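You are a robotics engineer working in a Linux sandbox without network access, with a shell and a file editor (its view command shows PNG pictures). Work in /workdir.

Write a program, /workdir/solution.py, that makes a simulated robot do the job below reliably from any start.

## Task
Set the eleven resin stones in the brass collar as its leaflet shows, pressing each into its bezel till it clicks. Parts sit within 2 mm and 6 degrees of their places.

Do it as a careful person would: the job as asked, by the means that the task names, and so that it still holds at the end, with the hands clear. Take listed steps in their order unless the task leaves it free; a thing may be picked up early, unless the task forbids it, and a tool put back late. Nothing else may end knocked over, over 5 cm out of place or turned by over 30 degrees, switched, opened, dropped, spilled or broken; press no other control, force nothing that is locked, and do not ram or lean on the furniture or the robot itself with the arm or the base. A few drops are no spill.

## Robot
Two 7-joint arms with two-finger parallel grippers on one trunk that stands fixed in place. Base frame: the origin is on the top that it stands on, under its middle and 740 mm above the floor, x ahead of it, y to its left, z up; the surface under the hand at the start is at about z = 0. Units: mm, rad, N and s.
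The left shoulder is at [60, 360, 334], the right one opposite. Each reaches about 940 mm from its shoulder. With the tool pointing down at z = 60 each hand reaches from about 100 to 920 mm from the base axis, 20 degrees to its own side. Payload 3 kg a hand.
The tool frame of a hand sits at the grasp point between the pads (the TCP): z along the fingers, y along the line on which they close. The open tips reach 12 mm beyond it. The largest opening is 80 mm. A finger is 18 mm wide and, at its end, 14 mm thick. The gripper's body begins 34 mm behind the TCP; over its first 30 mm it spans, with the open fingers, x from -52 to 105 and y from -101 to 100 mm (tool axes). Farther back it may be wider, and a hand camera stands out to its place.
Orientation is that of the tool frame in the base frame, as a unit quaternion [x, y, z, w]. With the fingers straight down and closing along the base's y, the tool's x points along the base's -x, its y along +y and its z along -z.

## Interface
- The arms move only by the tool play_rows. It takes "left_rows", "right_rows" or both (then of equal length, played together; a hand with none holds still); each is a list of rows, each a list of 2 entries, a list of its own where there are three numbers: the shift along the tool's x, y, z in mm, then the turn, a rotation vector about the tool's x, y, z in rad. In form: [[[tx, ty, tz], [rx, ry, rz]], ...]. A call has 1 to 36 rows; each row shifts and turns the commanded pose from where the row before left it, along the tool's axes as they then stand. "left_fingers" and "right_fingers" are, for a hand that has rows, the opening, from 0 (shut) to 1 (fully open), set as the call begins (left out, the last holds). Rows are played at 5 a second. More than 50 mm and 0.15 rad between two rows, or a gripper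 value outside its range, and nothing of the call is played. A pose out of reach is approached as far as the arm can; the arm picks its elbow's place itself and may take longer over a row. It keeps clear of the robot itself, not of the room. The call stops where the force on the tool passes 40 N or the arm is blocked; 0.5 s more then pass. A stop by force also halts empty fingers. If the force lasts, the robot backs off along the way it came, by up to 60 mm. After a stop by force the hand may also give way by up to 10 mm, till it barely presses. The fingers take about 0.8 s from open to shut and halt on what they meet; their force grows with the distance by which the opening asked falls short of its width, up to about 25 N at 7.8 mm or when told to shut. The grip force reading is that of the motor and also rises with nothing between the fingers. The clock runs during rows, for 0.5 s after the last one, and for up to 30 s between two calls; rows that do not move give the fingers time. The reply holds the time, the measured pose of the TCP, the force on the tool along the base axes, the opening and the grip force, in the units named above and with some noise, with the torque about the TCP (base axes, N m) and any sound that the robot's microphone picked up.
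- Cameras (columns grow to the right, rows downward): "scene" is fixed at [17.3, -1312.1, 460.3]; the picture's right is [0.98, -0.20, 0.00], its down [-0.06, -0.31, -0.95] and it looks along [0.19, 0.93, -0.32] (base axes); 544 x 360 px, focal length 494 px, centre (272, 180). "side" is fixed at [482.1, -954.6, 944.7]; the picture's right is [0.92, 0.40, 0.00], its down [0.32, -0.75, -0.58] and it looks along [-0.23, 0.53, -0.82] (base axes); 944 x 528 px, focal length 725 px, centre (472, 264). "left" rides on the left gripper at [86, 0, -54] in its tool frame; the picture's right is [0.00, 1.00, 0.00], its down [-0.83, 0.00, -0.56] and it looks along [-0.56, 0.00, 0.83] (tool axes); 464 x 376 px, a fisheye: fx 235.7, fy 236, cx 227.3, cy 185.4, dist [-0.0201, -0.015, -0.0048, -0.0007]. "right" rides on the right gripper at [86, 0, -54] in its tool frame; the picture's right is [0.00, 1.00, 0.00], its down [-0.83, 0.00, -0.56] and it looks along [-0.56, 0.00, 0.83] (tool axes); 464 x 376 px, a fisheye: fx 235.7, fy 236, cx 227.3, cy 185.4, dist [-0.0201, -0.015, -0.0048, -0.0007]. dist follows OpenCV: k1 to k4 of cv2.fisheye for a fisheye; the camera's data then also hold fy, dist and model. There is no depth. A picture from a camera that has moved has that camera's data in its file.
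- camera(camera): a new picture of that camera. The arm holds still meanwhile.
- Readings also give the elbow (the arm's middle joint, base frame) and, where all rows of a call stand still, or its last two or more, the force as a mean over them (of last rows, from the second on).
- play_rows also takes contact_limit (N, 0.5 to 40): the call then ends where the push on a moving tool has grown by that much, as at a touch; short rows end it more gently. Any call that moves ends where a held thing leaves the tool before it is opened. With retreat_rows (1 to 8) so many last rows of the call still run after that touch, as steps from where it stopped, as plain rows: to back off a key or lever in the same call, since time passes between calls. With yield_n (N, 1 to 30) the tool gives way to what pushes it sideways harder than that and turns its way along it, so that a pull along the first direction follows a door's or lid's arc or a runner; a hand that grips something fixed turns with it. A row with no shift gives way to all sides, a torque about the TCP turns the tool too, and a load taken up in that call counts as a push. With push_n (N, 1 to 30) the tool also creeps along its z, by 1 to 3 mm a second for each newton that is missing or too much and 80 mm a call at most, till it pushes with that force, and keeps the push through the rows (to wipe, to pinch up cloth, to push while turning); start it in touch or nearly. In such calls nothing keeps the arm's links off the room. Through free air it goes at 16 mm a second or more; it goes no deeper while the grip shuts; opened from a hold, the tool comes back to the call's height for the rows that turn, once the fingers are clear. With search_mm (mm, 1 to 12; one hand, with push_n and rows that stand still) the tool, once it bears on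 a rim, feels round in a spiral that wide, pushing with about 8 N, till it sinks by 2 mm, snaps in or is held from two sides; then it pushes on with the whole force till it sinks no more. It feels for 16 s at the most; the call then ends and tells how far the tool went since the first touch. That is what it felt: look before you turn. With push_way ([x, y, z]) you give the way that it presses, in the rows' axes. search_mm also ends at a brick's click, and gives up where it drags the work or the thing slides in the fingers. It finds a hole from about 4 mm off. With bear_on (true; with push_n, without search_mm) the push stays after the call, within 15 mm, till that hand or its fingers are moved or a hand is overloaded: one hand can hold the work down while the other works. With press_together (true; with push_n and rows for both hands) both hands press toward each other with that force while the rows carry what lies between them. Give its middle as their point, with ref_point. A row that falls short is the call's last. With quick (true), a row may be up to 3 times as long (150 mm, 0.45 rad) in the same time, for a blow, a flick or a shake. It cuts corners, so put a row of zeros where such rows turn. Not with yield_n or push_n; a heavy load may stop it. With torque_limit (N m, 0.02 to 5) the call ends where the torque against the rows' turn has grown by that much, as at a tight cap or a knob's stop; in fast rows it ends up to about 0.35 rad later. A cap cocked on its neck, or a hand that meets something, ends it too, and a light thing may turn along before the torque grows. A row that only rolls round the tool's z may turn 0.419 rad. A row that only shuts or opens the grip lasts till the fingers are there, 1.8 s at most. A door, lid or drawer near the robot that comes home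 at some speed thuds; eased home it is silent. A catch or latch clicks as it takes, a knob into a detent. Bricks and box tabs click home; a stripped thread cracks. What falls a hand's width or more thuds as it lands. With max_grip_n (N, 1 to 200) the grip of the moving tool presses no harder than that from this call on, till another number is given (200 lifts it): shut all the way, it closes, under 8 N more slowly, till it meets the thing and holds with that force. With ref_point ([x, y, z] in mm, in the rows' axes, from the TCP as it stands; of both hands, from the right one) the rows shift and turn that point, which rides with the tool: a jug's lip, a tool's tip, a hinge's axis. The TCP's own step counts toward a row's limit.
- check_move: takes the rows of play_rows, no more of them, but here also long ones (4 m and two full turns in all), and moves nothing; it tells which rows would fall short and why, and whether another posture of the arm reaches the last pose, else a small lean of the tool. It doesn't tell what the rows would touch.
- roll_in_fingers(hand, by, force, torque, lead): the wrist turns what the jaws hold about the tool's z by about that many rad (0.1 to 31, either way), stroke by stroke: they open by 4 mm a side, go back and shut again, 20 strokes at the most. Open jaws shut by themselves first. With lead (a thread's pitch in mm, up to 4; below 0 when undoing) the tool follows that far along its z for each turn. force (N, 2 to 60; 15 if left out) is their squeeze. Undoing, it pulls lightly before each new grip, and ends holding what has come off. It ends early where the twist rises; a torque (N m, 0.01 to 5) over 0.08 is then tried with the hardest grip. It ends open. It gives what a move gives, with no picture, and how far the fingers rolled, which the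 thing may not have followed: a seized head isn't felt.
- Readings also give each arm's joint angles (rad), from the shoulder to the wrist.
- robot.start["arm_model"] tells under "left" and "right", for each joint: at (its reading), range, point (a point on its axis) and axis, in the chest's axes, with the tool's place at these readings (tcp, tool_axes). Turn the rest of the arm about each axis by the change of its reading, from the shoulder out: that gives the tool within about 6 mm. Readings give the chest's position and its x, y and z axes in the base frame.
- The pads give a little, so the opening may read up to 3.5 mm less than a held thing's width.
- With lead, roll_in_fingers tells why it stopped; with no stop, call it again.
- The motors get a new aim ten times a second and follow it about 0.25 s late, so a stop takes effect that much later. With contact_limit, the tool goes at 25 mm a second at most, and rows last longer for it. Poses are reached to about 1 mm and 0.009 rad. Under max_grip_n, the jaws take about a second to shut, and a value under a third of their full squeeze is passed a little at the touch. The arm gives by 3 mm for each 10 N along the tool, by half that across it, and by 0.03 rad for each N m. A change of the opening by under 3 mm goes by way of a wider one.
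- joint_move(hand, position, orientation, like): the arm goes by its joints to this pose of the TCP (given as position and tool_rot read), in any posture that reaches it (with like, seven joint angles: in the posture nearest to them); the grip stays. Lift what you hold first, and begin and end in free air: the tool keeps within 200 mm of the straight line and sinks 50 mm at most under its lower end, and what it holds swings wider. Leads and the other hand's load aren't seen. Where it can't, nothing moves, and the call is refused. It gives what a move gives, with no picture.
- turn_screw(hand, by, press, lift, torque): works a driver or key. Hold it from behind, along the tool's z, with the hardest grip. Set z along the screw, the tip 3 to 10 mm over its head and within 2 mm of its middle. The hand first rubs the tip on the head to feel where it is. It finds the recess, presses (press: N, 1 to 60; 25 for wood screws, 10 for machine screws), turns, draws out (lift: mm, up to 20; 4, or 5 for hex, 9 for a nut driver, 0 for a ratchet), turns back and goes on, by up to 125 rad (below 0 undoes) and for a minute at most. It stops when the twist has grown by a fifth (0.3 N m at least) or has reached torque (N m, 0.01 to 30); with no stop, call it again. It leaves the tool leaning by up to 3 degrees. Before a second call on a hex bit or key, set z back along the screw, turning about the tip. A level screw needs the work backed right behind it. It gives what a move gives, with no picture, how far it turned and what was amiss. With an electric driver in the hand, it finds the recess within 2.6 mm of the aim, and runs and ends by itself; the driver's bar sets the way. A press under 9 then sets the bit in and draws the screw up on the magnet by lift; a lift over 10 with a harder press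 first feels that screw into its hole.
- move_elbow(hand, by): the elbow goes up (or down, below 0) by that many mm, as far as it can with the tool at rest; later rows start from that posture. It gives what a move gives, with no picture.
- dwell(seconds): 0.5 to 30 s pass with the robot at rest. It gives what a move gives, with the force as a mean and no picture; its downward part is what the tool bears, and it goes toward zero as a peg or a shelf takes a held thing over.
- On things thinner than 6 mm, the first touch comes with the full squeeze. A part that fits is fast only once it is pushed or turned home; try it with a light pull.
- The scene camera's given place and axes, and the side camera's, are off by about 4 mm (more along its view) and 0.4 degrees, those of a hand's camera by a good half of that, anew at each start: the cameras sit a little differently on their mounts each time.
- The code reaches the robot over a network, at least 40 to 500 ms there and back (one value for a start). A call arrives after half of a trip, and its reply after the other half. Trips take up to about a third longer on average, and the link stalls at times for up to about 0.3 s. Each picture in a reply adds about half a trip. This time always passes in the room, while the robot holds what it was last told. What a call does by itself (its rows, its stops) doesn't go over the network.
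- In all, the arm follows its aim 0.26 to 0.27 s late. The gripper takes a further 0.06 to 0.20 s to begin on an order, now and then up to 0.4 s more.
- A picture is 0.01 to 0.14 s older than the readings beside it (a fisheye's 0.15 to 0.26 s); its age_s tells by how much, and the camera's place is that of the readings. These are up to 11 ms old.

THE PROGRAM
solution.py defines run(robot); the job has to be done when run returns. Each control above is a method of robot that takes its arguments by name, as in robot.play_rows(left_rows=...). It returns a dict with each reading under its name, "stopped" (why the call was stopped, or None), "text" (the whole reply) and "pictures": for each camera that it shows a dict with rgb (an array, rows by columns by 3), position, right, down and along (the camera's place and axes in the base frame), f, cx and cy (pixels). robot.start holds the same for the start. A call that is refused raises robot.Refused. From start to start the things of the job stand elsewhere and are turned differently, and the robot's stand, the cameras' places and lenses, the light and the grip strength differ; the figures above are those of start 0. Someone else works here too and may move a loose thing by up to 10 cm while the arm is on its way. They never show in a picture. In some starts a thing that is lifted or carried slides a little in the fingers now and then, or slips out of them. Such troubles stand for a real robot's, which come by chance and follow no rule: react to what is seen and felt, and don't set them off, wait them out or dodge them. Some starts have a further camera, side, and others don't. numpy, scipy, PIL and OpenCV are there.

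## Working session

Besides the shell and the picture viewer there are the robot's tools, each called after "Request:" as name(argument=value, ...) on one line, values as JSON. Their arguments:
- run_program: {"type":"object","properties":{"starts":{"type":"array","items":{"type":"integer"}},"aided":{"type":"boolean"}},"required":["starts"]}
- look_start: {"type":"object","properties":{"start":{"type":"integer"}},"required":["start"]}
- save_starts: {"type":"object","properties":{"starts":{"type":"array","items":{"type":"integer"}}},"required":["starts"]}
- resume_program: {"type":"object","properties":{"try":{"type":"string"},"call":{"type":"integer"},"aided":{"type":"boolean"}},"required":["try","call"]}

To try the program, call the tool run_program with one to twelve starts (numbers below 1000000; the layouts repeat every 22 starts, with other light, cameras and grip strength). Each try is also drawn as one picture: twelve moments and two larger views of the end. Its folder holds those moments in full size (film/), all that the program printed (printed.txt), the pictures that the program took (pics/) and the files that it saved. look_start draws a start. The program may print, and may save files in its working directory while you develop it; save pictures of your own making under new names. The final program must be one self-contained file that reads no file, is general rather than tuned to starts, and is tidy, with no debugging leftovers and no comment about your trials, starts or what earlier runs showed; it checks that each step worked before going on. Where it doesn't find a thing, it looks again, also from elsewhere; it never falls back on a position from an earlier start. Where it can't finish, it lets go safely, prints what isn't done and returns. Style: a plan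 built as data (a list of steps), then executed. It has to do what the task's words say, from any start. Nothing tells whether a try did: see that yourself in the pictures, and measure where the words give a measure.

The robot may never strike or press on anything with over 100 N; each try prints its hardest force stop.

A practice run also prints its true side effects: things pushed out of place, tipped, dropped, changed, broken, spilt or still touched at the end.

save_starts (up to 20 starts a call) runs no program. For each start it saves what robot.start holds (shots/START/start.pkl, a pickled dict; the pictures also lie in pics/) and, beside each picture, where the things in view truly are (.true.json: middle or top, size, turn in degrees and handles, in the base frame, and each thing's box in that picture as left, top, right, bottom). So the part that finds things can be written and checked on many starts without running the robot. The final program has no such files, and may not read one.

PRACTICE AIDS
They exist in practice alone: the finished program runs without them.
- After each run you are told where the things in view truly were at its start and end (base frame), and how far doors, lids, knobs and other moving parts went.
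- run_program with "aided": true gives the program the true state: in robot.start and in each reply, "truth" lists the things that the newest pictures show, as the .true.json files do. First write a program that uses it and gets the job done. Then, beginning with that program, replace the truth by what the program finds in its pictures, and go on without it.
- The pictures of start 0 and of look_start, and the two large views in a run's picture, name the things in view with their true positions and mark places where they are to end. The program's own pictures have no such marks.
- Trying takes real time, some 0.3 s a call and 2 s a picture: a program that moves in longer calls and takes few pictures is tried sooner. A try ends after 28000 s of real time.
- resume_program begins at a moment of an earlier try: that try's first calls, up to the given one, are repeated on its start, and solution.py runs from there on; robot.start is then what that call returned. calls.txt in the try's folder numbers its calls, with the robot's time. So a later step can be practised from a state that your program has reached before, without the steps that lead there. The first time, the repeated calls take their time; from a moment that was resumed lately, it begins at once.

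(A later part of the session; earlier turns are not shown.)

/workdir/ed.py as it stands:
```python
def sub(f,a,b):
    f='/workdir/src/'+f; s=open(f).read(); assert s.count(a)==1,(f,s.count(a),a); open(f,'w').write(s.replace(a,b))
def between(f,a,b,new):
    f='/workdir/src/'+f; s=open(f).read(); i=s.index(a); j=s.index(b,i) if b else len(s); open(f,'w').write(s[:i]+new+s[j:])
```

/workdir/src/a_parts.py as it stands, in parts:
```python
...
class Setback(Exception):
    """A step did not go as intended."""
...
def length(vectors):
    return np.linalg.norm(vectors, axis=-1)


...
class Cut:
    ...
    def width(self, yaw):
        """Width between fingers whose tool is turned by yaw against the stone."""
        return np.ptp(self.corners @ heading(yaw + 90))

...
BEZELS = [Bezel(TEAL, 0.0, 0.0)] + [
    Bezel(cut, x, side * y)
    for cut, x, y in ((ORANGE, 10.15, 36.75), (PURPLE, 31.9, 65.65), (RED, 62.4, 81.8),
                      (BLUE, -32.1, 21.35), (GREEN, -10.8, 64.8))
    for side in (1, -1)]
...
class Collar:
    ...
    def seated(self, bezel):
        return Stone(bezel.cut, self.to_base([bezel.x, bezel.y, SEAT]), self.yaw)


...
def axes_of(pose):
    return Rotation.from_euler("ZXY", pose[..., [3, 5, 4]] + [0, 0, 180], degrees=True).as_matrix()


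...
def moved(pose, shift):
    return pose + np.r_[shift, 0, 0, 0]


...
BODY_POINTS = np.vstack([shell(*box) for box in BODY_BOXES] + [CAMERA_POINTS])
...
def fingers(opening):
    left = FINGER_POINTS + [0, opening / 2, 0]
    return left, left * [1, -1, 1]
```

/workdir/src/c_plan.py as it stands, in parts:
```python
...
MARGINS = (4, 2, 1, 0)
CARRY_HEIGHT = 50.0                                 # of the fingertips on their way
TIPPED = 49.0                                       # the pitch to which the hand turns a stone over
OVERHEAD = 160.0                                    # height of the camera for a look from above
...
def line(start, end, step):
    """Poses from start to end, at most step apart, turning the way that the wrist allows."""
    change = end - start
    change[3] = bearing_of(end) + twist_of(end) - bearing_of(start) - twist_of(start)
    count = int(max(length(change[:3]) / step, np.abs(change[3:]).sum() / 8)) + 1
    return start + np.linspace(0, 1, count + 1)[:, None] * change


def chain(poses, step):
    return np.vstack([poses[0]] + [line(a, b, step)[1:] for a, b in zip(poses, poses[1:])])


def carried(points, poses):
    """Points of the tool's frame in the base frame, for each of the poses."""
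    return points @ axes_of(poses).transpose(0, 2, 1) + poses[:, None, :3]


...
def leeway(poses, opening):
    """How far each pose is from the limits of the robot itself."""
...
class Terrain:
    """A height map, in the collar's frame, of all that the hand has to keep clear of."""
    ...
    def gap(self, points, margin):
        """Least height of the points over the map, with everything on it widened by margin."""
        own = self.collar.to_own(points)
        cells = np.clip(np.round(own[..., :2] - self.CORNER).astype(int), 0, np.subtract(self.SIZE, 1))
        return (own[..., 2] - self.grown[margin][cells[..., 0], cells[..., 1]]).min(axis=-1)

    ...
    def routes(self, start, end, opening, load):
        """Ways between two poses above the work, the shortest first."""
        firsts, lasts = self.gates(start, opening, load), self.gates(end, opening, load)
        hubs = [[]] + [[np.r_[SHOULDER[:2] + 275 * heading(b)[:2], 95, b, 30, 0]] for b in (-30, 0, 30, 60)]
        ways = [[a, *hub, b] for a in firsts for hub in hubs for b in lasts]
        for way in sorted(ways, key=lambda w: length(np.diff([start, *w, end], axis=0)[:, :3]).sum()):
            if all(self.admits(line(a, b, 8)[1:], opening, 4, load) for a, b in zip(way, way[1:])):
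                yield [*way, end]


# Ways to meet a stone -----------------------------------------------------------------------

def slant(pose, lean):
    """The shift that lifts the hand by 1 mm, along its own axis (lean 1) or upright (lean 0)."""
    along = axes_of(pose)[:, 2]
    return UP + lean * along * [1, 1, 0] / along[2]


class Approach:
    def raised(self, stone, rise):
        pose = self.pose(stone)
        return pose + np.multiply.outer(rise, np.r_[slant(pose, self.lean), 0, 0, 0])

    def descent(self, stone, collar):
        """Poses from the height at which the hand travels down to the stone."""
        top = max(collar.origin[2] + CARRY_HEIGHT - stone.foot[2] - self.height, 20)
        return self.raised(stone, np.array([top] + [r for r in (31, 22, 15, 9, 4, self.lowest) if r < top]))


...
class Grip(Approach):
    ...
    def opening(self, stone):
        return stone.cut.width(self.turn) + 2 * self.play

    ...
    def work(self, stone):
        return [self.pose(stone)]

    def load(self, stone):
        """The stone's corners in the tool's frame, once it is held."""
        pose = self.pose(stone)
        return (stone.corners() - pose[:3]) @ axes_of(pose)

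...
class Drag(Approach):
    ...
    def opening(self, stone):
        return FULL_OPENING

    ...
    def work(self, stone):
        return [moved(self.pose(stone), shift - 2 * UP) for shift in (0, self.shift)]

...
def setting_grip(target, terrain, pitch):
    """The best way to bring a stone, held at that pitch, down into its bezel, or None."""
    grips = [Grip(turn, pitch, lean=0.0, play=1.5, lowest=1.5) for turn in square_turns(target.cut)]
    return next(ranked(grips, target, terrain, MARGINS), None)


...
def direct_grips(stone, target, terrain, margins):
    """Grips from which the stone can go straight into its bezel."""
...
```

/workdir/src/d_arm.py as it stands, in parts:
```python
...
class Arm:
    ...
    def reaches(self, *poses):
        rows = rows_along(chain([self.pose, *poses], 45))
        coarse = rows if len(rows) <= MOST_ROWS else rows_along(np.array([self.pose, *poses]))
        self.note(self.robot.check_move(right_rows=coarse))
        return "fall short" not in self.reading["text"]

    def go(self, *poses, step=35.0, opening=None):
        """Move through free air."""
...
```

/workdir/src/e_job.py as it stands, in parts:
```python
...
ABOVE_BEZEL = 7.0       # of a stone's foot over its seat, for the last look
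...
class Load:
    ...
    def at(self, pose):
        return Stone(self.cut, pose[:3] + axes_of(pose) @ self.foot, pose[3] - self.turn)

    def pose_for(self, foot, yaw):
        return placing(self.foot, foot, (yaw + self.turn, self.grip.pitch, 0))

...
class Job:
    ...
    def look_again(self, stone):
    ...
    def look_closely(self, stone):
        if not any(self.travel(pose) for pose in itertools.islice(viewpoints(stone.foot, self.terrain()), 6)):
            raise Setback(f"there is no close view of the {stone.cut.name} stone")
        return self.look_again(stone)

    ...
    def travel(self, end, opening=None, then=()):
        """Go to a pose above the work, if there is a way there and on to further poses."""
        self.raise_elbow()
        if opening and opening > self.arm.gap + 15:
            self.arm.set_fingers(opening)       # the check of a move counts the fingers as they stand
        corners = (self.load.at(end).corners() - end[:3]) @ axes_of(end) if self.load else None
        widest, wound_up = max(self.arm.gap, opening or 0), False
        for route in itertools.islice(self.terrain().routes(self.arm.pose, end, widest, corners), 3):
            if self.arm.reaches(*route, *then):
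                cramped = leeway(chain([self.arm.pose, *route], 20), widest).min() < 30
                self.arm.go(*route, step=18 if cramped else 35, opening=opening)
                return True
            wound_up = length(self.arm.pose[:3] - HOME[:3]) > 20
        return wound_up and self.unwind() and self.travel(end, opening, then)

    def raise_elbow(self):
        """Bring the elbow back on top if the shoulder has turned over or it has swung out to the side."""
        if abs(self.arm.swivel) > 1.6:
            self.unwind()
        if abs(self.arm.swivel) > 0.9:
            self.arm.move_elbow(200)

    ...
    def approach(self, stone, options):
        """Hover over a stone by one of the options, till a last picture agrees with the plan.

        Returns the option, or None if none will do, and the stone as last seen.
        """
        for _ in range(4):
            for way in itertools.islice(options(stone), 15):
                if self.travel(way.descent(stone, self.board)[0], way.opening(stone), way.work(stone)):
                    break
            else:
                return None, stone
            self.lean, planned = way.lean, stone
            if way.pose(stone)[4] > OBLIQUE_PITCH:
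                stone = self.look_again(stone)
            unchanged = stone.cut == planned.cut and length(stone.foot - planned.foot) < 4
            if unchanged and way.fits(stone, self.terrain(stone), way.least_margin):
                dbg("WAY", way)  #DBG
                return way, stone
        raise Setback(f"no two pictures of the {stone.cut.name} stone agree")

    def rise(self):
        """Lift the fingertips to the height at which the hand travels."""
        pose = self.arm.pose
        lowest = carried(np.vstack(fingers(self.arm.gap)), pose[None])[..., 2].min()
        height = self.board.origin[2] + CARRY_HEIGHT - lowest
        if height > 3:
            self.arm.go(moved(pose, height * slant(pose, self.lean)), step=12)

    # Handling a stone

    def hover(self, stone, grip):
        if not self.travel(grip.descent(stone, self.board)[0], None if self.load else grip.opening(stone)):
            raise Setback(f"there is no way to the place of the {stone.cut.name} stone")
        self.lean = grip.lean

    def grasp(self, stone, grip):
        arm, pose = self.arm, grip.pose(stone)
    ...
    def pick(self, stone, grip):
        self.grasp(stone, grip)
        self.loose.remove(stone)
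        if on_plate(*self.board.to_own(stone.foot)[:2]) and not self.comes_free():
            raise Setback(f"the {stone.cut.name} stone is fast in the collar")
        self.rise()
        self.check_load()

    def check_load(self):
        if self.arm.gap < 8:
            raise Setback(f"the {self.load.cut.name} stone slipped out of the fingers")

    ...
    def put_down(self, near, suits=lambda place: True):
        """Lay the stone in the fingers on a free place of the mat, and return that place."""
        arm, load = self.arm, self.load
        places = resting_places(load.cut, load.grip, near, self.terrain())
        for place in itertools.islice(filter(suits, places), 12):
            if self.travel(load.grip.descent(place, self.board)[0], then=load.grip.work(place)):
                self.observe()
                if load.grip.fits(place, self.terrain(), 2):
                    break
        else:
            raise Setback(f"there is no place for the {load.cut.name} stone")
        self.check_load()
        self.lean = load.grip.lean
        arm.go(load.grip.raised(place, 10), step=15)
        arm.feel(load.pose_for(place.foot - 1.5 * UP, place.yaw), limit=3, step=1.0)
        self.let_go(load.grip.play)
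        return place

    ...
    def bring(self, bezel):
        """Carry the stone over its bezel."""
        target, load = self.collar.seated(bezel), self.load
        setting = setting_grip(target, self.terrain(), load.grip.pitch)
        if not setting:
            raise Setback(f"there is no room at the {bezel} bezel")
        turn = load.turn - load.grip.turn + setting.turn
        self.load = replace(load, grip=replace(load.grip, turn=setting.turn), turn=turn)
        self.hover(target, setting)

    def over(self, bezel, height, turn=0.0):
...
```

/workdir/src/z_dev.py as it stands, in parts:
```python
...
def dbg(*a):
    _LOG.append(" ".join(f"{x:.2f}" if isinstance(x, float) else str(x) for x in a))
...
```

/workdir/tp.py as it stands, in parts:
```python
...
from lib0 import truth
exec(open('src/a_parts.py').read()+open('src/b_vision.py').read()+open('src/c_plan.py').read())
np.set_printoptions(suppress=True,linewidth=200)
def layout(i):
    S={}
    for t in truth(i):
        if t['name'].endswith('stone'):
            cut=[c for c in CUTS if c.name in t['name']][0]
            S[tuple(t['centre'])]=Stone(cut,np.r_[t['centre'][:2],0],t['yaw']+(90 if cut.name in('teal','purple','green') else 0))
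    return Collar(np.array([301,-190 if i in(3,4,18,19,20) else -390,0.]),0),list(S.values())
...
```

```bash
cd /workdir; cp -r src src_v3; python - <<'E'
from ed import *
sub('c_plan.py','''CARRY_HEIGHT = 50.0                                 # of the fingertips on their way
''','''TRAVEL_HEIGHT = 50.0                                # of the fingertips on their way
CARRY_HEIGHT, CLEARANCE = 20.0, 7.0                 # of a carried stone: over the mat, over things
''')
import re
for f in ('c_plan.py','e_job.py'):
    p='/workdir/src/'+f; s=open(p).read(); s=s.replace('origin[2] + CARRY_HEIGHT','origin[2] + TRAVEL_HEIGHT'); open(p,'w').write(s)
sub('c_plan.py','''                yield [*way, end]

''','''                yield [*way, end]

    def lowered(self, way, opening, load):
        """The same way, but no higher than the hand and its load need to be, with gentle slopes."""
        poses = chain(way, 5)
        rooms = [carried(load, poses)[..., 2].min(axis=1) - self.collar.origin[2] - CARRY_HEIGHT,
                 self.gap(carried(np.vstack([*fingers(opening), load]), poses), 7) - CLEARANCE,
                 self.gap(carried(BODY_POINTS, poses), 7) - 2 * CLEARANCE]
        covered = np.r_[0, np.cumsum(length(np.diff(poses[:, :2], axis=0)))]
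        slopes = 0.7 * np.clip(np.abs(covered - covered[:, None]) - 8, 0, None)
        poses[:, 2] = np.minimum(poses[:, 2], (poses[:, 2] - np.min(rooms, axis=0) - slopes).max(axis=1))
        kept = [way[0]]
        for pose, following in zip(poses[1:], poses[2:]):
            if len(line(kept[-1], following, 16)) > 2:
                kept.append(pose)
        return [*kept[1:], poses[-1]]

''')
sub('e_job.py','''    def pose_for(self, foot, yaw):
''','''    def corners(self, pose):
        """In the tool's frame, if the stone is level at that pose."""
        return (self.at(pose).corners() - pose[:3]) @ axes_of(pose)

    def pose_for(self, foot, yaw):
''')
sub('e_job.py','''        corners = (self.load.at(end).corners() - end[:3]) @ axes_of(end) if self.load else None
''','''        corners = self.load.corners(end) if self.load else None
''')
sub('e_job.py','''    def raise_elbow(self):
''','''    def carry(self, place, grip, height):
        """Take the stone in the fingers over a place; low down if it can be, so that it cannot fall far."""
        arm, terrain = self.arm, self.terrain()
        top, end = self.cleared(), grip.descent(place, self.board)[0]
        corners = self.load.corners(end)
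        routes = terrain.routes(top, end, arm.gap, corners) if abs(end[4] - top[4]) < 10 else ()
        route = next((r for r in itertools.islice(routes, 3) if arm.reaches(top, *r, grip.pose(place))), None)
        if route:
            arm.go(*terrain.lowered([arm.pose, top, *route, grip.raised(place, height)], arm.gap, corners))
        else:
            dbg("HIGH carry")  #DBG
            self.rise()
            if not self.travel(end, then=grip.work(place)):
                return False
        self.lean = grip.lean
        return True

    def raise_elbow(self):
''')
sub('e_job.py','''                stone = self.look_again(stone)
            unchanged''','''                stone = self.look_again(stone)
            if length(stone.foot - planned.foot) > 15:
                stone = self.look_closely(stone)
            unchanged''')
between('e_job.py','    def rise(self):','    # Handling a stone','''    def cleared(self):
        """The pose, back along the way down, that has the fingertips at the height for travel."""
        pose = self.arm.pose
        lowest = carried(np.vstack(fingers(self.arm.gap)), pose[None])[..., 2].min()
        return moved(pose, max(self.board.origin[2] + TRAVEL_HEIGHT - lowest, 0) * slant(pose, self.lean))

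    def rise(self):
        if self.cleared()[2] > self.arm.pose[2] + 3:
            self.arm.go(self.cleared(), step=12)

''')
sub('e_job.py','None if self.load else grip.opening(stone)):','grip.opening(stone)):')
sub('e_job.py','''is fast in the collar")
        self.rise()
''','''is fast in the collar")
        self.arm.go(grip.raised(stone, CARRY_HEIGHT), step=12)
''')
sub('e_job.py','''            if self.travel(load.grip.descent(place, self.board)[0], then=load.grip.work(place)):
''','''            if self.carry(place, load.grip, CARRY_HEIGHT):
''')
sub('e_job.py','''        self.check_load()
        self.lean = load.grip.lean
''','''        self.check_load()
''')
sub('e_job.py','''        self.hover(target, setting)
''','''        if not self.carry(target, setting, ABOVE_BEZEL + 6):
            raise Setback(f"there is no way to the {bezel} bezel")
''')
E
grep -n "CARRY_HEIGHT\|TRAVEL_HEIGHT" src/*.py | cut -c1-150; ./build.sh; awk 'length>110 && !/DBG/{print FILENAME":"FNR": "length}' src/[a-e]_*.py
cat > t4.py <<'E'
from tp import *
import time
for i in (7,14):
    c,S=layout(i)
    for k,b in enumerate(BEZELS):
        tgt=c.seated(b); s=min([q for q in S if q.cut is b.cut],key=lambda q:length(q.foot-tgt.foot)); S.remove(s)
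        T=Terrain(c,S+[c.seated(q) for q in BEZELS[:k]]); g=next(direct_grips(s,tgt,T,(4,2)),None)
        if not g: continue
        h=setting_grip(tgt,T,g.pitch); top=g.descent(s,c)[0]; load=h.load(tgt); op=s.cut.width(g.turn)-2
        r=next(T.routes(top,h.descent(tgt,c)[0],op,load)); t0=time.time()
        W=np.array(T.lowered([g.raised(s,20),top,*r,h.raised(tgt,13)],op,load)); t=time.time()-t0
        F=chain([g.raised(s,20),*W],2)
        print(b,len(W),f"{t:.2f}s",carried(load,W)[...,2].min(axis=1).round().astype(int),'gap',T.gap(carried(np.vstack([*fingers(op),load]),F),4).min().round(1),T.gap(carried(BODY_POINTS,F),4).min().round(1),'lw',leeway(F,op).min().round())
E
OMP_NUM_THREADS=1 python t4.py
```

```text
src/c_plan.py:11:TRAVEL_HEIGHT = 50.0                                # of the fingertips on their way
src/c_plan.py:12:CARRY_HEIGHT, CLEARANCE = 20.0, 7.0                 # of a carried stone: over the mat, over things
src/c_plan.py:134:        rooms = [carried(load, poses)[..., 2].min(axis=1) - self.collar.origin[2] - CARRY_HEIGHT,
src/c_plan.py:162:        top = max(collar.origin[2] + TRAVEL_HEIGHT - stone.foot[2] - self.height, 20)
src/e_job.py:206:        return moved(pose, max(self.board.origin[2] + TRAVEL_HEIGHT - lowest, 0) * slant(pose, self.lean))
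src/e_job.py:249:        self.arm.go(grip.raised(stone, CARRY_HEIGHT), step=12)
src/e_job.py:266:            if self.carry(place, load.grip, CARRY_HEIGHT):
src/e_job.py:427:                               for z in (self.board.origin[2] + TRAVEL_HEIGHT, spot[2] + 6, spot[2] - 7))
1763 solution.py
right orange 14 0.01s [20 20 21 26 26 26 30 34 38 38 33 33 33 33] gap 7.0 40.5 lw 23.0
left purple 23 0.01s [20 20 20 20 20 20 20 20 20 20 25 26 26 28 33 38 38 38 38 37 33 33 33] gap 7.0 30.2 lw 9.0
right purple 16 0.01s [20 20 20 20 20 20 21 28 33 34 38 38 37 33 33 33] gap 6.7 43.1 lw 26.0
left red 11 0.01s [20 20 20 20 22 28 32 37 38 38 34] gap 7.0 29.8 lw 50.0
left blue 9 0.01s [26 26 26 26 32 33 33 33 33] gap 3.2 21.0 lw 18.0
right blue 14 0.01s [20 20 20 20 22 26 26 26 29 33 33 33 33 33] gap 7.0 30.9 lw 14.0
left green 11 0.01s [20 20 26 33 34 33 33 33 38 38 36] gap 7.0 37.2 lw 22.0
right green 21 0.01s [25 22 26 26 30 37 38 43 43 43 39 34 32 36 41 43 43 42 42 41 36] gap 6.8 27.1 lw 21.0
middle teal 19 0.01s [25 20 20 20 20 20 20 25 26 29 33 38 38 38 34 33 33 33 33] gap 6.8 20.0 lw 41.0
left orange 24 0.01s [20 20 20 20 20 20 20 21 25 26 26 26 26 26 26 32 34 37 38 37 33 33 33 33] gap 7.0 27.3 lw 11.0
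right orange 11 0.01s [20 20 25 26 32 33 38 37 33 33 33] gap 6.7 29.8 lw 31.0
left purple 13 0.01s [20 20 20 20 25 26 29 34 34 33 33 33 33] gap 6.8 29.5 lw 16.0
right purple 8 0.01s [26 33 37 38 38 38 33 33] gap 6.7 33.2 lw 44.0
left blue 13 0.01s [20 20 22 26 31 37 38 38 38 33 33 33 33] gap 6.8 26.3 lw 8.0
right blue 17 0.01s [25 20 20 20 20 20 20 25 26 26 29 33 33 33 33 33 33] gap 6.7 12.0 lw 14.0
left green 11 0.01s [20 22 26 26 26 26 30 37 38 38 36] gap 7.0 24.2 lw 18.0
right green 22 0.01s [20 20 21 26 26 30 37 42 43 43 43 42 40 38 41 43 43 43 42 42 37 36] gap 6.5 23.9 lw 20.0
```

Request:
run_program(starts=[359,410,412,413,414,415,416,417,418,419,420,421])

```text
start 359: the program ran to its end; ended at 955 s after 606 calls; force stops 0; side effects: none; picture: runs/053_start359/film.png
truly, at the start (base frame, mm): oval teal stone middle [415.0, -643.0, 6.0], turned -43.0 degrees; square orange stone middle [135.0, -258.0, 6.0], turned -39.0 degrees; square orange stone middle [173.0, -549.0, 6.0], turned -137.0 degrees; oval purple stone middle [362.0, -595.0, 6.0], turned -31.0 degrees; oval purple stone middle [200.0, -201.0, 6.0], turned -148.0 degrees; round red stone middle [254.0, -524.0, 6.0], turned -120.0 degrees; round red stone middle [242.0, -205.0, 6.0], turned -126.0 degrees; round blue stone middle [216.0, -257.0, 6.0], turned -80.0 degrees; round blue stone middle [215.0, -602.0, 6.0], turned -126.0 degrees; six-sided green stone middle [371.0, -210.0, 6.0], turned -92.0 degrees; six-sided green stone middle [423.0, -211.0, 6.0], turned -17.0 degrees; loom leaflet middle [614.0, 205.0, 133.0], turned -90.0 degrees; vial stopper middle [95.0, -814.0, 9.0], turned 90.0 degrees; blue thread spool middle [475.0, 90.0, 18.0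], turned -90.0 degrees; orange bead vial middle [170.0, -785.0, 23.0], turned -90.0 degrees; green bead vial middle [170.0, -845.0, 23.0], turned -90.0 degrees
truly, at the end (base frame, mm): oval teal stone middle [301.0, -392.0, 30.0], turned -92.0 degrees; square orange stone middle [310.0, -355.0, 29.0], turned -90.0 degrees; square orange stone middle [311.0, -428.0, 29.0], turned -179.0 degrees; oval purple stone middle [333.0, -457.0, 30.0], turned -88.0 degrees; oval purple stone middle [331.0, -326.0, 30.0], turned 91.0 degrees; round red stone middle [364.0, -472.0, 30.0], turned -63.0 degrees; round red stone middle [362.0, -309.0, 30.0], turned -173.0 degrees; round blue stone middle [268.0, -371.0, 30.0], turned -81.0 degrees; round blue stone middle [269.0, -414.0, 30.0], turned -76.0 degrees; six-sided green stone middle [289.0, -327.0, 29.0], turned -149.0 degrees; six-sided green stone middle [291.0, -457.0, 29.0], turned 30.0 degrees; brass collar middle [357.0, -391.0, 23.0], turned -89.0 degrees; collar leaflet middle [599.0, -368.0, 133.0], turned -92.0 degrees; loom leaflet middle [614.0, 205.0, 133.0], turned -90.0 degrees; comb bar middle [365.0, -50.0, 10.0], turned -90.0 degrees; white bead pot middle [475.0, 263.0, 16.0], turned -90.0 degrees
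set the right purple stone: stopped in row 11 (right hand): the held thing left the tool; the commanded pose is now the measured one
All eleven stones are set.

start 410: the program ran to its end; ended at 965 s after 643 calls; force stops 0; side effects: none; picture: runs/053_start410/film.png
truly, at the start (base frame, mm): oval teal stone middle [313.0, -642.0, 6.0], turned -4.0 degrees; square orange stone middle [156.0, -206.0, 6.0], turned -92.0 degrees; square orange stone middle [283.0, -575.0, 6.0], turned -114.0 degrees; oval purple stone middle [352.0, -556.0, 6.0], turned -59.0 degrees; oval purple stone middle [215.0, -177.0, 6.0], turned -135.0 degrees; round red stone middle [221.0, -485.0, 6.0], turned -75.0 degrees; round red stone middle [429.0, -132.0, 6.0], turned -96.0 degrees; round blue stone middle [275.0, -201.0, 6.0], turned -99.0 degrees; round blue stone middle [248.0, -645.0, 6.0], turned -75.0 degrees; six-sided green stone middle [422.0, -194.0, 6.0], turned -101.0 degrees; six-sided green stone middle [178.0, -247.0, 6.0], turned -79.0 degrees; blue thread spool middle [475.0, 90.0, 18.0], turned -90.0 degrees; brass collar middle [358.0, -390.0, 23.0], turned -90.0 degrees; comb bar middle [365.0, -50.0, 10.0], turned -90.0 degrees; warp roller middle [373.0, 10.0, 12.0], turned -90.0 degrees; collar leaflet middle [603.0, -412.0, 133.0], turned -92.0 degrees
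truly, at the end (base frame, mm): oval teal stone middle [300.0, -392.0, 30.0], turned 91.0 degrees; square orange stone middle [310.0, -354.0, 29.0], turned -179.0 degrees; square orange stone middle [311.0, -428.0, 29.0], turned -179.0 degrees; oval purple stone middle [333.0, -456.0, 30.0], turned -88.0 degrees; oval purple stone middle [331.0, -325.0, 30.0], turned -89.0 degrees; round red stone middle [364.0, -472.0, 30.0], turned -94.0 degrees; round red stone middle [361.0, -309.0, 30.0], turned 147.0 degrees; round blue stone middle [268.0, -370.0, 30.0], turned -138.0 degrees; round blue stone middle [268.0, -413.0, 30.0], turned 7.0 degrees; six-sided green stone middle [288.0, -327.0, 29.0], turned -149.0 degrees; six-sided green stone middle [103.0, -273.0, 6.0], turned -78.0 degrees; brass collar middle [357.0, -390.0, 23.0], turned -89.0 degrees; collar leaflet middle [603.0, -412.0, 133.0], turned -92.0 degrees; loom leaflet middle [614.0, 205.0, 133.0], turned -90.0 degrees; comb bar middle [365.0, -50.0, 10.0], turned -90.0 degrees; white bead pot middle [475.0, 263.0, 16.0], turned -90.0 degrees
lay out the green stones: the green stone lies out of the hand's reach
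lay out the green stones: the green stone lies out of the hand's reach
lay out the green stones: the green stone lies out of the hand's reach
lay out the green stones: the green stone lies out of the hand's reach
set the middle teal stone: the middle teal stone went in askew
set the left orange stone: stopped in row 11 (right hand): the held thing left the tool; the commanded pose is now the measured one
set the right green stone: the green stone lies out of the hand's reach
set the right green stone: the green stone lies out of the hand's reach
set the right green stone: the green stone lies out of the hand's reach
set the right green stone: the green stone lies out of the hand's reach
set the right green stone: the green stone lies out of the hand's reach
set the right green stone: the green stone lies out of the hand's reach
set the right green stone: the green stone lies out of the hand's reach
Not done: set the right green stone; check the collar

start 412: the program ran to its end; ended at 834 s after 486 calls; force stops 0; side effects: none; picture: runs/053_start412/film.png
truly, at the start (base frame, mm): oval teal stone middle [322.0, -615.0, 6.0], turned -24.0 degrees; square orange stone middle [283.0, -253.0, 6.0], turned -75.0 degrees; square orange stone middle [274.0, -540.0, 6.0], turned -122.0 degrees; oval purple stone middle [395.0, -571.0, 6.0], turned -52.0 degrees; oval purple stone middle [256.0, -100.0, 6.0], turned -151.0 degrees; round red stone middle [164.0, -562.0, 6.0], turned -66.0 degrees; round red stone middle [373.0, -133.0, 6.0], turned -54.0 degrees; round blue stone middle [312.0, -171.0, 6.0], turned -72.0 degrees; round blue stone middle [115.0, -582.0, 6.0], turned -82.0 degrees; six-sided green stone middle [396.0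, -197.0, 6.0], turned -66.0 degrees; six-sided green stone middle [162.0, -185.0, 6.0], turned -37.0 degrees; brass collar middle [358.0, -390.0, 23.0], turned -90.0 degrees; collar leaflet middle [605.0, -387.0, 133.0], turned -91.0 degrees; blue thread spool middle [475.0, 90.0, 18.0], turned -90.0 degrees; loom leaflet middle [614.0, 205.0, 133.0], turned -90.0 degrees; warp roller middle [373.0, 10.0, 12.0], turned -90.0 degrees
truly, at the end (base frame, mm): oval teal stone middle [300.0, -391.0, 30.0], turned 90.0 degrees; square orange stone middle [310.0, -355.0, 29.0], turned 0.0 degrees; square orange stone middle [311.0, -428.0, 29.0], turned 91.0 degrees; oval purple stone middle [333.0, -457.0, 30.0], turned -89.0 degrees; oval purple stone middle [331.0, -325.0, 30.0], turned 91.0 degrees; round red stone middle [364.0, -472.0, 30.0], turned -46.0 degrees; round red stone middle [361.0, -309.0, 30.0], turned -139.0 degrees; round blue stone middle [268.0, -371.0, 30.0], turned -110.0 degrees; round blue stone middle [269.0, -413.0, 30.0], turned -14.0 degrees; six-sided green stone middle [291.0, -456.0, 29.0], turned -89.0 degrees; six-sided green stone middle [289.0, -327.0, 29.0], turned -150.0 degrees; brass collar middle [357.0, -391.0, 23.0], turned -89.0 degrees; collar leaflet middle [605.0, -387.0, 133.0], turned -91.0 degrees; loom leaflet middle [614.0, 205.0, 133.0], turned -90.0 degrees; comb bar middle [365.0, -50.0, 10.0], turned -90.0 degrees; white bead pot middle [475.0, 263.0, 16.0], turned -90.0 degrees
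All eleven stones are set.

start 413: the program ran to its end; ended at 836 s after 513 calls; force stops 0; side effects: none; picture: runs/053_start413/film.png
truly, at the start (base frame, mm): oval teal stone middle [353.0, -647.0, 6.0], turned 5.0 degrees; square orange stone middle [261.0, -245.0, 6.0], turned -66.0 degrees; square orange stone middle [281.0, -605.0, 6.0], turned -99.0 degrees; oval purple stone middle [264.0, -527.0, 6.0], turned -22.0 degrees; oval purple stone middle [205.0, -134.0, 6.0], turned -113.0 degrees; round red stone middle [196.0, -599.0, 6.0], turned -93.0 degrees; round red stone middle [265.0, -165.0, 6.0], turned -57.0 degrees; round blue stone middle [218.0, -279.0, 6.0], turned -116.0 degrees; round blue stone middle [146.0, -552.0, 6.0], turned -82.0 degrees; six-sided green stone middle [413.0, -186.0, 6.0], turned -96.0 degrees; six-sided green stone middle [309.0, -165.0, 6.0], turned -84.0 degrees; vial stopper middle [95.0, -814.0, 9.0], turned 90.0 degrees; orange bead vial middle [170.0, -785.0, 23.0], turned -90.0 degrees; vial stopper middle [95.0, -870.0, 9.0], turned 90.0 degrees; green bead vial middle [170.0, -845.0, 23.0], turned -90.0 degrees; teal bead vial middle [230.0, -785.0, 23.0], turned -90.0 degrees
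truly, at the end (base frame, mm): oval teal stone middle [301.0, -388.0, 30.0], turned 90.0 degrees; square orange stone middle [311.0, -352.0, 29.0], turned -1.0 degrees; square orange stone middle [311.0, -425.0, 29.0], turned 180.0 degrees; oval purple stone middle [332.0, -454.0, 30.0], turned 90.0 degrees; oval purple stone middle [333.0, -323.0, 30.0], turned -92.0 degrees; round red stone middle [362.0, -471.0, 30.0], turned -67.0 degrees; round red stone middle [364.0, -307.0, 30.0], turned -116.0 degrees; round blue stone middle [269.0, -366.0, 30.0], turned -112.0 degrees; round blue stone middle [268.0, -409.0, 30.0], turned -29.0 degrees; six-sided green stone middle [289.0, -453.0, 29.0], turned -91.0 degrees; six-sided green stone middle [291.0, -323.0, 29.0], turned 150.0 degrees; brass collar middle [358.0, -389.0, 23.0], turned -91.0 degrees; collar leaflet middle [593.0, -365.0, 133.0], turned -87.0 degrees; loom leaflet middle [614.0, 205.0, 133.0], turned -90.0 degrees; comb bar middle [365.0, -50.0, 10.0], turned -90.0 degrees; white bead pot middle [475.0, 263.0, 16.0], turned -90.0 degrees
All eleven stones are set.

start 414: the program ran to its end; ended at 814 s after 506 calls; force stops 0; side effects: none; picture: runs/053_start414/film.png
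truly, at the start (base frame, mm): oval teal stone middle [388.0, -443.0, 6.0], turned 4.0 degrees; square orange stone middle [190.0, -80.0, 6.0], turned -82.0 degrees; square orange stone middle [195.0, -320.0, 6.0], turned -152.0 degrees; oval purple stone middle [292.0, -386.0, 6.0], turned -44.0 degrees; oval purple stone middle [140.0, -24.0, 6.0], turned -171.0 degrees; round red stone middle [180.0, -277.0, 6.0], turned -52.0 degrees; round red stone middle [246.0, 26.0, 6.0], turned -102.0 degrees; round blue stone middle [406.0, 10.0, 6.0], turned -94.0 degrees; round blue stone middle [344.0, -425.0, 6.0], turned -61.0 degrees; six-sided green stone middle [368.0, -43.0, 6.0], turned -111.0 degrees; six-sided green stone middle [284.0, 84.0, 6.0], turned -30.0 degrees; collar leaflet middle [602.0, -262.0, 133.0], turned -90.0 degrees; clasp tin middle [290.0, -585.0, 9.0], turned -90.0 degrees; purple bead vial middle [290.0, -645.0, 23.0], turned -90.0 degrees; kit leaflet middle [544.0, -810.0, 133.0], turned -90.0 degrees; teal bead vial middle [230.0, -585.0, 23.0], turned -90.0 degrees
truly, at the end (base frame, mm): oval teal stone middle [301.0, -192.0, 30.0], turned 91.0 degrees; square orange stone middle [311.0, -155.0, 29.0], turned -89.0 degrees; square orange stone middle [311.0, -228.0, 29.0], turned -179.0 degrees; oval purple stone middle [333.0, -257.0, 30.0], turned -89.0 degrees; oval purple stone middle [332.0, -126.0, 30.0], turned 91.0 degrees; round red stone middle [364.0, -273.0, 30.0], turned -22.0 degrees; round red stone middle [362.0, -109.0, 30.0], turned -124.0 degrees; round blue stone middle [268.0, -171.0, 30.0], turned -122.0 degrees; round blue stone middle [269.0, -213.0, 30.0], turned -56.0 degrees; six-sided green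 stone middle [291.0, -256.0, 29.0], turned -150.0 degrees; six-sided green stone middle [289.0, -127.0, 29.0], turned -30.0 degrees; collar leaflet middle [602.0, -262.0, 133.0], turned -90.0 degrees; brass collar middle [358.0, -191.0, 23.0], turned -89.0 degrees; loom leaflet middle [614.0, 405.0, 133.0], turned -90.0 degrees; blue thread spool middle [475.0, 290.0, 18.0], turned -90.0 degrees; clasp tin middle [290.0, -585.0, 9.0], turned -90.0 degrees
All eleven stones are set.

start 415: the program ran to its end; ended at 871 s after 607 calls; force stops 0; side effects: none; picture: runs/053_start415/film.png
truly, at the start (base frame, mm): oval teal stone middle [382.0, -444.0, 6.0], turned -58.0 degrees; square orange stone middle [354.0, -13.0, 6.0], turned -52.0 degrees; square orange stone middle [317.0, -407.0, 6.0], turned -113.0 degrees; oval purple stone middle [296.0, -348.0, 6.0], turned -80.0 degrees; oval purple stone middle [161.0, 44.0, 6.0], turned -162.0 degrees; round red stone middle [107.0, -257.0, 6.0], turned -68.0 degrees; round red stone middle [239.0, -28.0, 6.0], turned -78.0 degrees; round blue stone middle [201.0, -140.0, 6.0], turned -62.0 degrees; round blue stone middle [182.0, -284.0, 6.0], turned -105.0 degrees; six-sided green stone middle [436.0, 0.0, 6.0], turned -81.0 degrees; six-sided green stone middle [167.0, -57.0, 6.0], turned -45.0 degrees; collar leaflet middle [602.0, -175.0, 133.0], turned -87.0 degrees; brass collar middle [358.0, -190.0, 23.0], turned -90.0 degrees; clasp tin middle [290.0, -585.0, 9.0], turned -90.0 degrees; purple bead vial middle [290.0, -645.0, 23.0], turned -90.0 degrees; teal bead vial middle [230.0, -585.0, 23.0], turned -90.0 degrees
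truly, at the end (base frame, mm): oval teal stone middle [302.0, -190.0, 30.0], turned -91.0 degrees; square orange stone middle [312.0, -153.0, 29.0], turned 0.0 degrees; square orange stone middle [312.0, -227.0, 29.0], turned 0.0 degrees; oval purple stone middle [334.0, -256.0, 30.0], turned -90.0 degrees; oval purple stone middle [334.0, -124.0, 30.0], turned -90.0 degrees; round red stone middle [364.0, -272.0, 30.0], turned -122.0 degrees; round red stone middle [364.0, -108.0, 30.0], turned -95.0 degrees; round blue stone middle [270.0, -169.0, 30.0], turned -82.0 degrees; round blue stone middle [270.0, -211.0, 30.0], turned -137.0 degrees; six-sided green stone middle [291.0, -125.0, 29.0], turned 31.0 degrees; six-sided green stone middle [291.0, -255.0, 29.0], turned -30.0 degrees; brass collar middle [359.0, -190.0, 23.0], turned -90.0 degrees; collar leaflet middle [602.0, -175.0, 133.0], turned -87.0 degrees; loom leaflet middle [614.0, 405.0, 133.0], turned -90.0 degrees; blue thread spool middle [475.0, 290.0, 18.0], turned -90.0 degrees; clasp tin middle [290.0, -585.0, 9.0], turned -90.0 degrees
All eleven stones are set.

start 416: the program ran to its end; ended at 771 s after 512 calls; force stops 0; side effects: none; picture: runs/053_start416/film.png
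truly, at the start (base frame, mm): oval teal stone middle [278.0, -441.0, 6.0], turned -12.0 degrees; square orange stone middle [199.0, 0.0, 6.0], turned -88.0 degrees; square orange stone middle [171.0, -270.0, 6.0], turned -140.0 degrees; oval purple stone middle [428.0, -377.0, 6.0], turned -57.0 degrees; oval purple stone middle [200.0, 63.0, 6.0], turned -142.0 degrees; round red stone middle [224.0, -338.0, 6.0], turned -112.0 degrees; round red stone middle [370.0, 26.0, 6.0], turned -110.0 degrees; round blue stone middle [295.0, -18.0, 6.0], turned -75.0 degrees; round blue stone middle [328.0, -415.0, 6.0], turned -120.0 degrees; six-sided green stone middle [356.0, -35.0, 6.0], turned -111.0 degrees; six-sided green stone middle [175.0, -54.0, 6.0], turned -71.0 degrees; collar leaflet middle [598.0, -201.0, 133.0], turned -91.0 degrees; clasp tin middle [290.0, -585.0, 9.0], turned -90.0 degrees; teal bead vial middle [230.0, -585.0, 23.0], turned -90.0 degrees; purple bead vial middle [290.0, -645.0, 23.0], turned -90.0 degrees; brass collar middle [358.0, -190.0, 23.0], turned -90.0 degrees
truly, at the end (base frame, mm): oval teal stone middle [301.0, -188.0, 30.0], turned 89.0 degrees; square orange stone middle [311.0, -225.0, 29.0], turned -90.0 degrees; square orange stone middle [312.0, -152.0, 29.0], turned -89.0 degrees; oval purple stone middle [333.0, -254.0, 30.0], turned -90.0 degrees; oval purple stone middle [333.0, -123.0, 30.0], turned 88.0 degrees; round red stone middle [363.0, -271.0, 30.0], turned -116.0 degrees; round red stone middle [364.0, -107.0, 30.0], turned -117.0 degrees; round blue stone middle [269.0, -167.0, 30.0], turned -108.0 degrees; round blue stone middle [269.0, -210.0, 30.0], turned -90.0 degrees; six-sided green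 stone middle [291.0, -123.0, 29.0], turned -90.0 degrees; six-sided green stone middle [290.0, -253.0, 29.0], turned -90.0 degrees; brass collar middle [358.0, -189.0, 23.0], turned -90.0 degrees; collar leaflet middle [598.0, -201.0, 133.0], turned -91.0 degrees; loom leaflet middle [614.0, 405.0, 133.0], turned -90.0 degrees; blue thread spool middle [475.0, 290.0, 18.0], turned -90.0 degrees; clasp tin middle [290.0, -585.0, 9.0], turned -90.0 degrees
set the right orange stone: stopped in row 11 (right hand): the held thing left the tool; the commanded pose is now the measured one
All eleven stones are set.

start 417: the program ran to its end; ended at 671 s after 439 calls; force stops 0; side effects: none; picture: runs/053_start417/film.png
truly, at the start (base frame, mm): oval teal stone middle [416.0, -574.0, 6.0], turned -56.0 degrees; square orange stone middle [278.0, -201.0, 6.0], turned -108.0 degrees; square orange stone middle [292.0, -556.0, 6.0], turned -158.0 degrees; oval purple stone middle [301.0, -596.0, 6.0], turned -16.0 degrees; oval purple stone middle [340.0, -249.0, 6.0], turned -168.0 degrees; round red stone middle [216.0, -550.0, 6.0], turned -115.0 degrees; round red stone middle [245.0, -133.0, 6.0], turned -104.0 degrees; round blue stone middle [357.0, -202.0, 6.0], turned -105.0 degrees; round blue stone middle [335.0, -640.0, 6.0], turned -117.0 degrees; six-sided green stone middle [439.0, -201.0, 6.0], turned -101.0 degrees; six-sided green stone middle [292.0, -114.0, 6.0], turned -55.0 degrees; brass collar middle [358.0, -390.0, 23.0], turned -90.0 degrees; blue thread spool middle [475.0, 90.0, 18.0], turned -90.0 degrees; comb bar middle [365.0, -50.0, 10.0], turned -90.0 degrees; warp roller middle [373.0, 10.0, 12.0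], turned -90.0 degrees; loom leaflet middle [614.0, 205.0, 133.0], turned -90.0 degrees
truly, at the end (base frame, mm): oval teal stone middle [301.0, -389.0, 30.0], turned -91.0 degrees; square orange stone middle [311.0, -352.0, 29.0], turned 179.0 degrees; square orange stone middle [311.0, -426.0, 29.0], turned 180.0 degrees; oval purple stone middle [333.0, -455.0, 30.0], turned 92.0 degrees; oval purple stone middle [333.0, -324.0, 30.0], turned -91.0 degrees; round red stone middle [363.0, -471.0, 30.0], turned -107.0 degrees; round red stone middle [364.0, -308.0, 30.0], turned 157.0 degrees; round blue stone middle [269.0, -368.0, 30.0], turned -138.0 degrees; round blue stone middle [269.0, -410.0, 30.0], turned -51.0 degrees; six-sided green stone middle [290.0, -454.0, 29.0], turned -91.0 degrees; six-sided green stone middle [291.0, -324.0, 29.0], turned -30.0 degrees; brass collar middle [358.0, -389.0, 23.0], turned -90.0 degrees; collar leaflet middle [595.0, -412.0, 133.0], turned -94.0 degrees; loom leaflet middle [614.0, 205.0, 133.0], turned -90.0 degrees; comb bar middle [365.0, -50.0, 10.0], turned -90.0 degrees; white bead pot middle [475.0, 263.0, 16.0], turned -90.0 degrees
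All eleven stones are set.

start 418: the program ran to its end; ended at 685 s after 466 calls; force stops 0; side effects: none; picture: runs/053_start418/film.png
truly, at the start (base frame, mm): oval teal stone middle [162.0, -589.0, 6.0], turned -56.0 degrees; square orange stone middle [194.0, -284.0, 6.0], turned -83.0 degrees; square orange stone middle [170.0, -543.0, 6.0], turned -151.0 degrees; oval purple stone middle [399.0, -570.0, 6.0], turned -37.0 degrees; oval purple stone middle [344.0, -118.0, 6.0], turned -152.0 degrees; round red stone middle [198.0, -438.0, 6.0], turned -68.0 degrees; round red stone middle [407.0, -198.0, 6.0], turned -82.0 degrees; round blue stone middle [279.0, -239.0, 6.0], turned -51.0 degrees; round blue stone middle [330.0, -628.0, 6.0], turned -83.0 degrees; six-sided green stone middle [361.0, -250.0, 6.0], turned -53.0 degrees; six-sided green stone middle [408.0, -156.0, 6.0], turned -11.0 degrees; vial stopper middle [95.0, -814.0, 9.0], turned 90.0 degrees; orange bead vial middle [170.0, -785.0, 23.0], turned -90.0 degrees; vial stopper middle [95.0, -870.0, 9.0], turned 90.0 degrees; green bead vial middle [170.0, -845.0, 23.0], turned -90.0 degrees; teal bead vial middle [230.0, -785.0, 23.0], turned -90.0 degrees
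truly, at the end (base frame, mm): oval teal stone middle [300.0, -388.0, 30.0], turned 88.0 degrees; square orange stone middle [311.0, -352.0, 29.0], turned -91.0 degrees; square orange stone middle [310.0, -425.0, 29.0], turned 179.0 degrees; oval purple stone middle [331.0, -454.0, 30.0], turned -90.0 degrees; oval purple stone middle [333.0, -323.0, 30.0], turned -92.0 degrees; round red stone middle [361.0, -471.0, 30.0], turned -44.0 degrees; round red stone middle [364.0, -307.0, 30.0], turned -114.0 degrees; round blue stone middle [269.0, -366.0, 30.0], turned -126.0 degrees; round blue stone middle [268.0, -409.0, 30.0], turned -27.0 degrees; six-sided green stone middle [291.0, -323.0, 29.0], turned -151.0 degrees; six-sided green stone middle [288.0, -453.0, 29.0], turned -31.0 degrees; brass collar middle [357.0, -389.0, 23.0], turned -91.0 degrees; collar leaflet middle [588.0, -386.0, 133.0], turned -88.0 degrees; loom leaflet middle [614.0, 205.0, 133.0], turned -90.0 degrees; comb bar middle [365.0, -50.0, 10.0], turned -90.0 degrees; white bead pot middle [475.0, 263.0, 16.0], turned -90.0 degrees
lay out the green stones: the fingers met something beside the green stone
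All eleven stones are set.

start 419: the program ran to its end; ended at 705 s after 479 calls; force stops 0; side effects: none; picture: runs/053_start419/film.png
truly, at the start (base frame, mm): oval teal stone middle [398.0, -603.0, 6.0], turned 8.0 degrees; square orange stone middle [168.0, -234.0, 6.0], turned -56.0 degrees; square orange stone middle [353.0, -601.0, 6.0], turned -92.0 degrees; oval purple stone middle [292.0, -552.0, 6.0], turned -63.0 degrees; oval purple stone middle [286.0, -254.0, 6.0], turned -161.0 degrees; round red stone middle [199.0, -475.0, 6.0], turned -62.0 degrees; round red stone middle [426.0, -187.0, 6.0], turned -80.0 degrees; round blue stone middle [208.0, -350.0, 6.0], turned -101.0 degrees; round blue stone middle [185.0, -557.0, 6.0], turned -56.0 degrees; six-sided green stone middle [367.0, -236.0, 6.0], turned -71.0 degrees; six-sided green stone middle [291.0, -130.0, 6.0], turned -38.0 degrees; brass collar middle [358.0, -390.0, 23.0], turned -90.0 degrees; collar leaflet middle [591.0, -337.0, 133.0], turned -93.0 degrees; loom leaflet middle [614.0, 205.0, 133.0], turned -90.0 degrees; blue thread spool middle [475.0, 90.0, 18.0], turned -90.0 degrees; red bead pot middle [475.0, 147.0, 16.0], turned -90.0 degrees
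truly, at the end (base frame, mm): oval teal stone middle [301.0, -388.0, 30.0], turned 90.0 degrees; square orange stone middle [311.0, -352.0, 29.0], turned -91.0 degrees; square orange stone middle [310.0, -425.0, 29.0], turned 180.0 degrees; oval purple stone middle [332.0, -454.0, 30.0], turned -91.0 degrees; oval purple stone middle [333.0, -323.0, 30.0], turned -91.0 degrees; round red stone middle [362.0, -471.0, 30.0], turned -49.0 degrees; round red stone middle [364.0, -307.0, 30.0], turned -111.0 degrees; round blue stone middle [269.0, -366.0, 30.0], turned -115.0 degrees; round blue stone middle [268.0, -409.0, 30.0], turned -7.0 degrees; six-sided green stone middle [289.0, -453.0, 29.0], turned -150.0 degrees; six-sided green stone middle [291.0, -323.0, 29.0], turned -30.0 degrees; collar leaflet middle [591.0, -337.0, 133.0], turned -93.0 degrees; brass collar middle [357.0, -389.0, 23.0], turned -91.0 degrees; loom leaflet middle [614.0, 205.0, 133.0], turned -90.0 degrees; comb bar middle [365.0, -50.0, 10.0], turned -90.0 degrees; white bead pot middle [475.0, 263.0, 16.0], turned -90.0 degrees
All eleven stones are set.

start 420: the program ran to its end; ended at 884 s after 557 calls; force stops 0; side effects: none; picture: runs/053_start420/film.png
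truly, at the start (base frame, mm): oval teal stone middle [336.0, -626.0, 6.0], turned -6.0 degrees; square orange stone middle [138.0, -252.0, 6.0], turned -91.0 degrees; square orange stone middle [189.0, -514.0, 6.0], turned -133.0 degrees; oval purple stone middle [268.0, -580.0, 6.0], turned -85.0 degrees; oval purple stone middle [259.0, -125.0, 6.0], turned -137.0 degrees; round red stone middle [321.0, -535.0, 6.0], turned -58.0 degrees; round red stone middle [357.0, -140.0, 6.0], turned -59.0 degrees; round blue stone middle [277.0, -170.0, 6.0], turned -106.0 degrees; round blue stone middle [171.0, -605.0, 6.0], turned -97.0 degrees; six-sided green stone middle [385.0, -236.0, 6.0], turned -85.0 degrees; six-sided green stone middle [160.0, -179.0, 6.0], turned -59.0 degrees; collar leaflet middle [596.0, -346.0, 133.0], turned -90.0 degrees; loom leaflet middle [614.0, 205.0, 133.0], turned -90.0 degrees; brass collar middle [358.0, -390.0, 23.0], turned -90.0 degrees; blue thread spool middle [475.0, 90.0, 18.0], turned -90.0 degrees; red bead pot middle [475.0, 147.0, 16.0], turned -90.0 degrees
truly, at the end (base frame, mm): oval teal stone middle [302.0, -391.0, 30.0], turned 90.0 degrees; square orange stone middle [312.0, -428.0, 29.0], turned 90.0 degrees; square orange stone middle [312.0, -354.0, 29.0], turned -91.0 degrees; oval purple stone middle [333.0, -457.0, 30.0], turned -90.0 degrees; oval purple stone middle [334.0, -325.0, 30.0], turned -89.0 degrees; round red stone middle [364.0, -473.0, 30.0], turned -2.0 degrees; round red stone middle [364.0, -309.0, 30.0], turned -142.0 degrees; round blue stone middle [270.0, -369.0, 30.0], turned -145.0 degrees; round blue stone middle [269.0, -412.0, 30.0], turned -43.0 degrees; six-sided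 green stone middle [290.0, -456.0, 29.0], turned 151.0 degrees; six-sided green stone middle [291.0, -326.0, 29.0], turned -150.0 degrees; collar leaflet middle [596.0, -346.0, 133.0], turned -90.0 degrees; brass collar middle [358.0, -391.0, 23.0], turned -90.0 degrees; loom leaflet middle [614.0, 205.0, 133.0], turned -90.0 degrees; comb bar middle [365.0, -50.0, 10.0], turned -90.0 degrees; white bead pot middle [475.0, 263.0, 16.0], turned -90.0 degrees
lay out the orange stones: stopped in row 7 (right hand): the held thing left the tool; the commanded pose is now the measured one
lay out the green stones: stopped in row 24 (right hand): the held thing left the tool; the commanded pose is now the measured one
All eleven stones are set.

start 421: the program ran to its end; ended at 871 s after 550 calls; force stops 0; side effects: none; picture: runs/053_start421/film.png
truly, at the start (base frame, mm): oval teal stone middle [411.0, -441.0, 6.0], turned -40.0 degrees; square orange stone middle [117.0, -78.0, 6.0], turned -72.0 degrees; square orange stone middle [170.0, -250.0, 6.0], turned -120.0 degrees; oval purple stone middle [352.0, -356.0, 6.0], turned -46.0 degrees; oval purple stone middle [202.0, -80.0, 6.0], turned -154.0 degrees; round red stone middle [167.0, -351.0, 6.0], turned -81.0 degrees; round red stone middle [365.0, -41.0, 6.0], turned -117.0 degrees; round blue stone middle [265.0, -45.0, 6.0], turned -80.0 degrees; round blue stone middle [195.0, -294.0, 6.0], turned -81.0 degrees; six-sided green stone middle [419.0, -5.0, 6.0], turned -98.0 degrees; six-sided green stone middle [284.0, 49.0, 6.0], turned -20.0 degrees; collar leaflet middle [586.0, -169.0, 133.0], turned -91.0 degrees; clasp tin middle [290.0, -585.0, 9.0], turned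 -90.0 degrees; purple bead vial middle [290.0, -645.0, 23.0], turned -90.0 degrees; kit leaflet middle [544.0, -810.0, 133.0], turned -90.0 degrees; teal bead vial middle [230.0, -585.0, 23.0], turned -90.0 degrees
truly, at the end (base frame, mm): oval teal stone middle [300.0, -188.0, 30.0], turned -90.0 degrees; square orange stone middle [310.0, -225.0, 29.0], turned -91.0 degrees; square orange stone middle [311.0, -152.0, 29.0], turned -91.0 degrees; oval purple stone middle [333.0, -123.0, 30.0], turned -91.0 degrees; oval purple stone middle [331.0, -255.0, 30.0], turned -92.0 degrees; round red stone middle [361.0, -271.0, 30.0], turned -103.0 degrees; round red stone middle [364.0, -108.0, 30.0], turned -158.0 degrees; round blue stone middle [268.0, -166.0, 30.0], turned -157.0 degrees; round blue stone middle [268.0, -209.0, 30.0], turned -40.0 degrees; six-sided green stone middle [288.0, -253.0, 29.0], turned -91.0 degrees; six-sided green stone middle [290.0, -123.0, 29.0], turned -31.0 degrees; brass collar middle [357.0, -189.0, 23.0], turned -91.0 degrees; collar leaflet middle [586.0, -169.0, 133.0], turned -91.0 degrees; loom leaflet middle [614.0, 405.0, 133.0], turned -90.0 degrees; blue thread spool middle [475.0, 290.0, 18.0], turned -90.0 degrees; clasp tin middle [290.0, -585.0, 9.0], turned -90.0 degrees
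All eleven stones are set.
```

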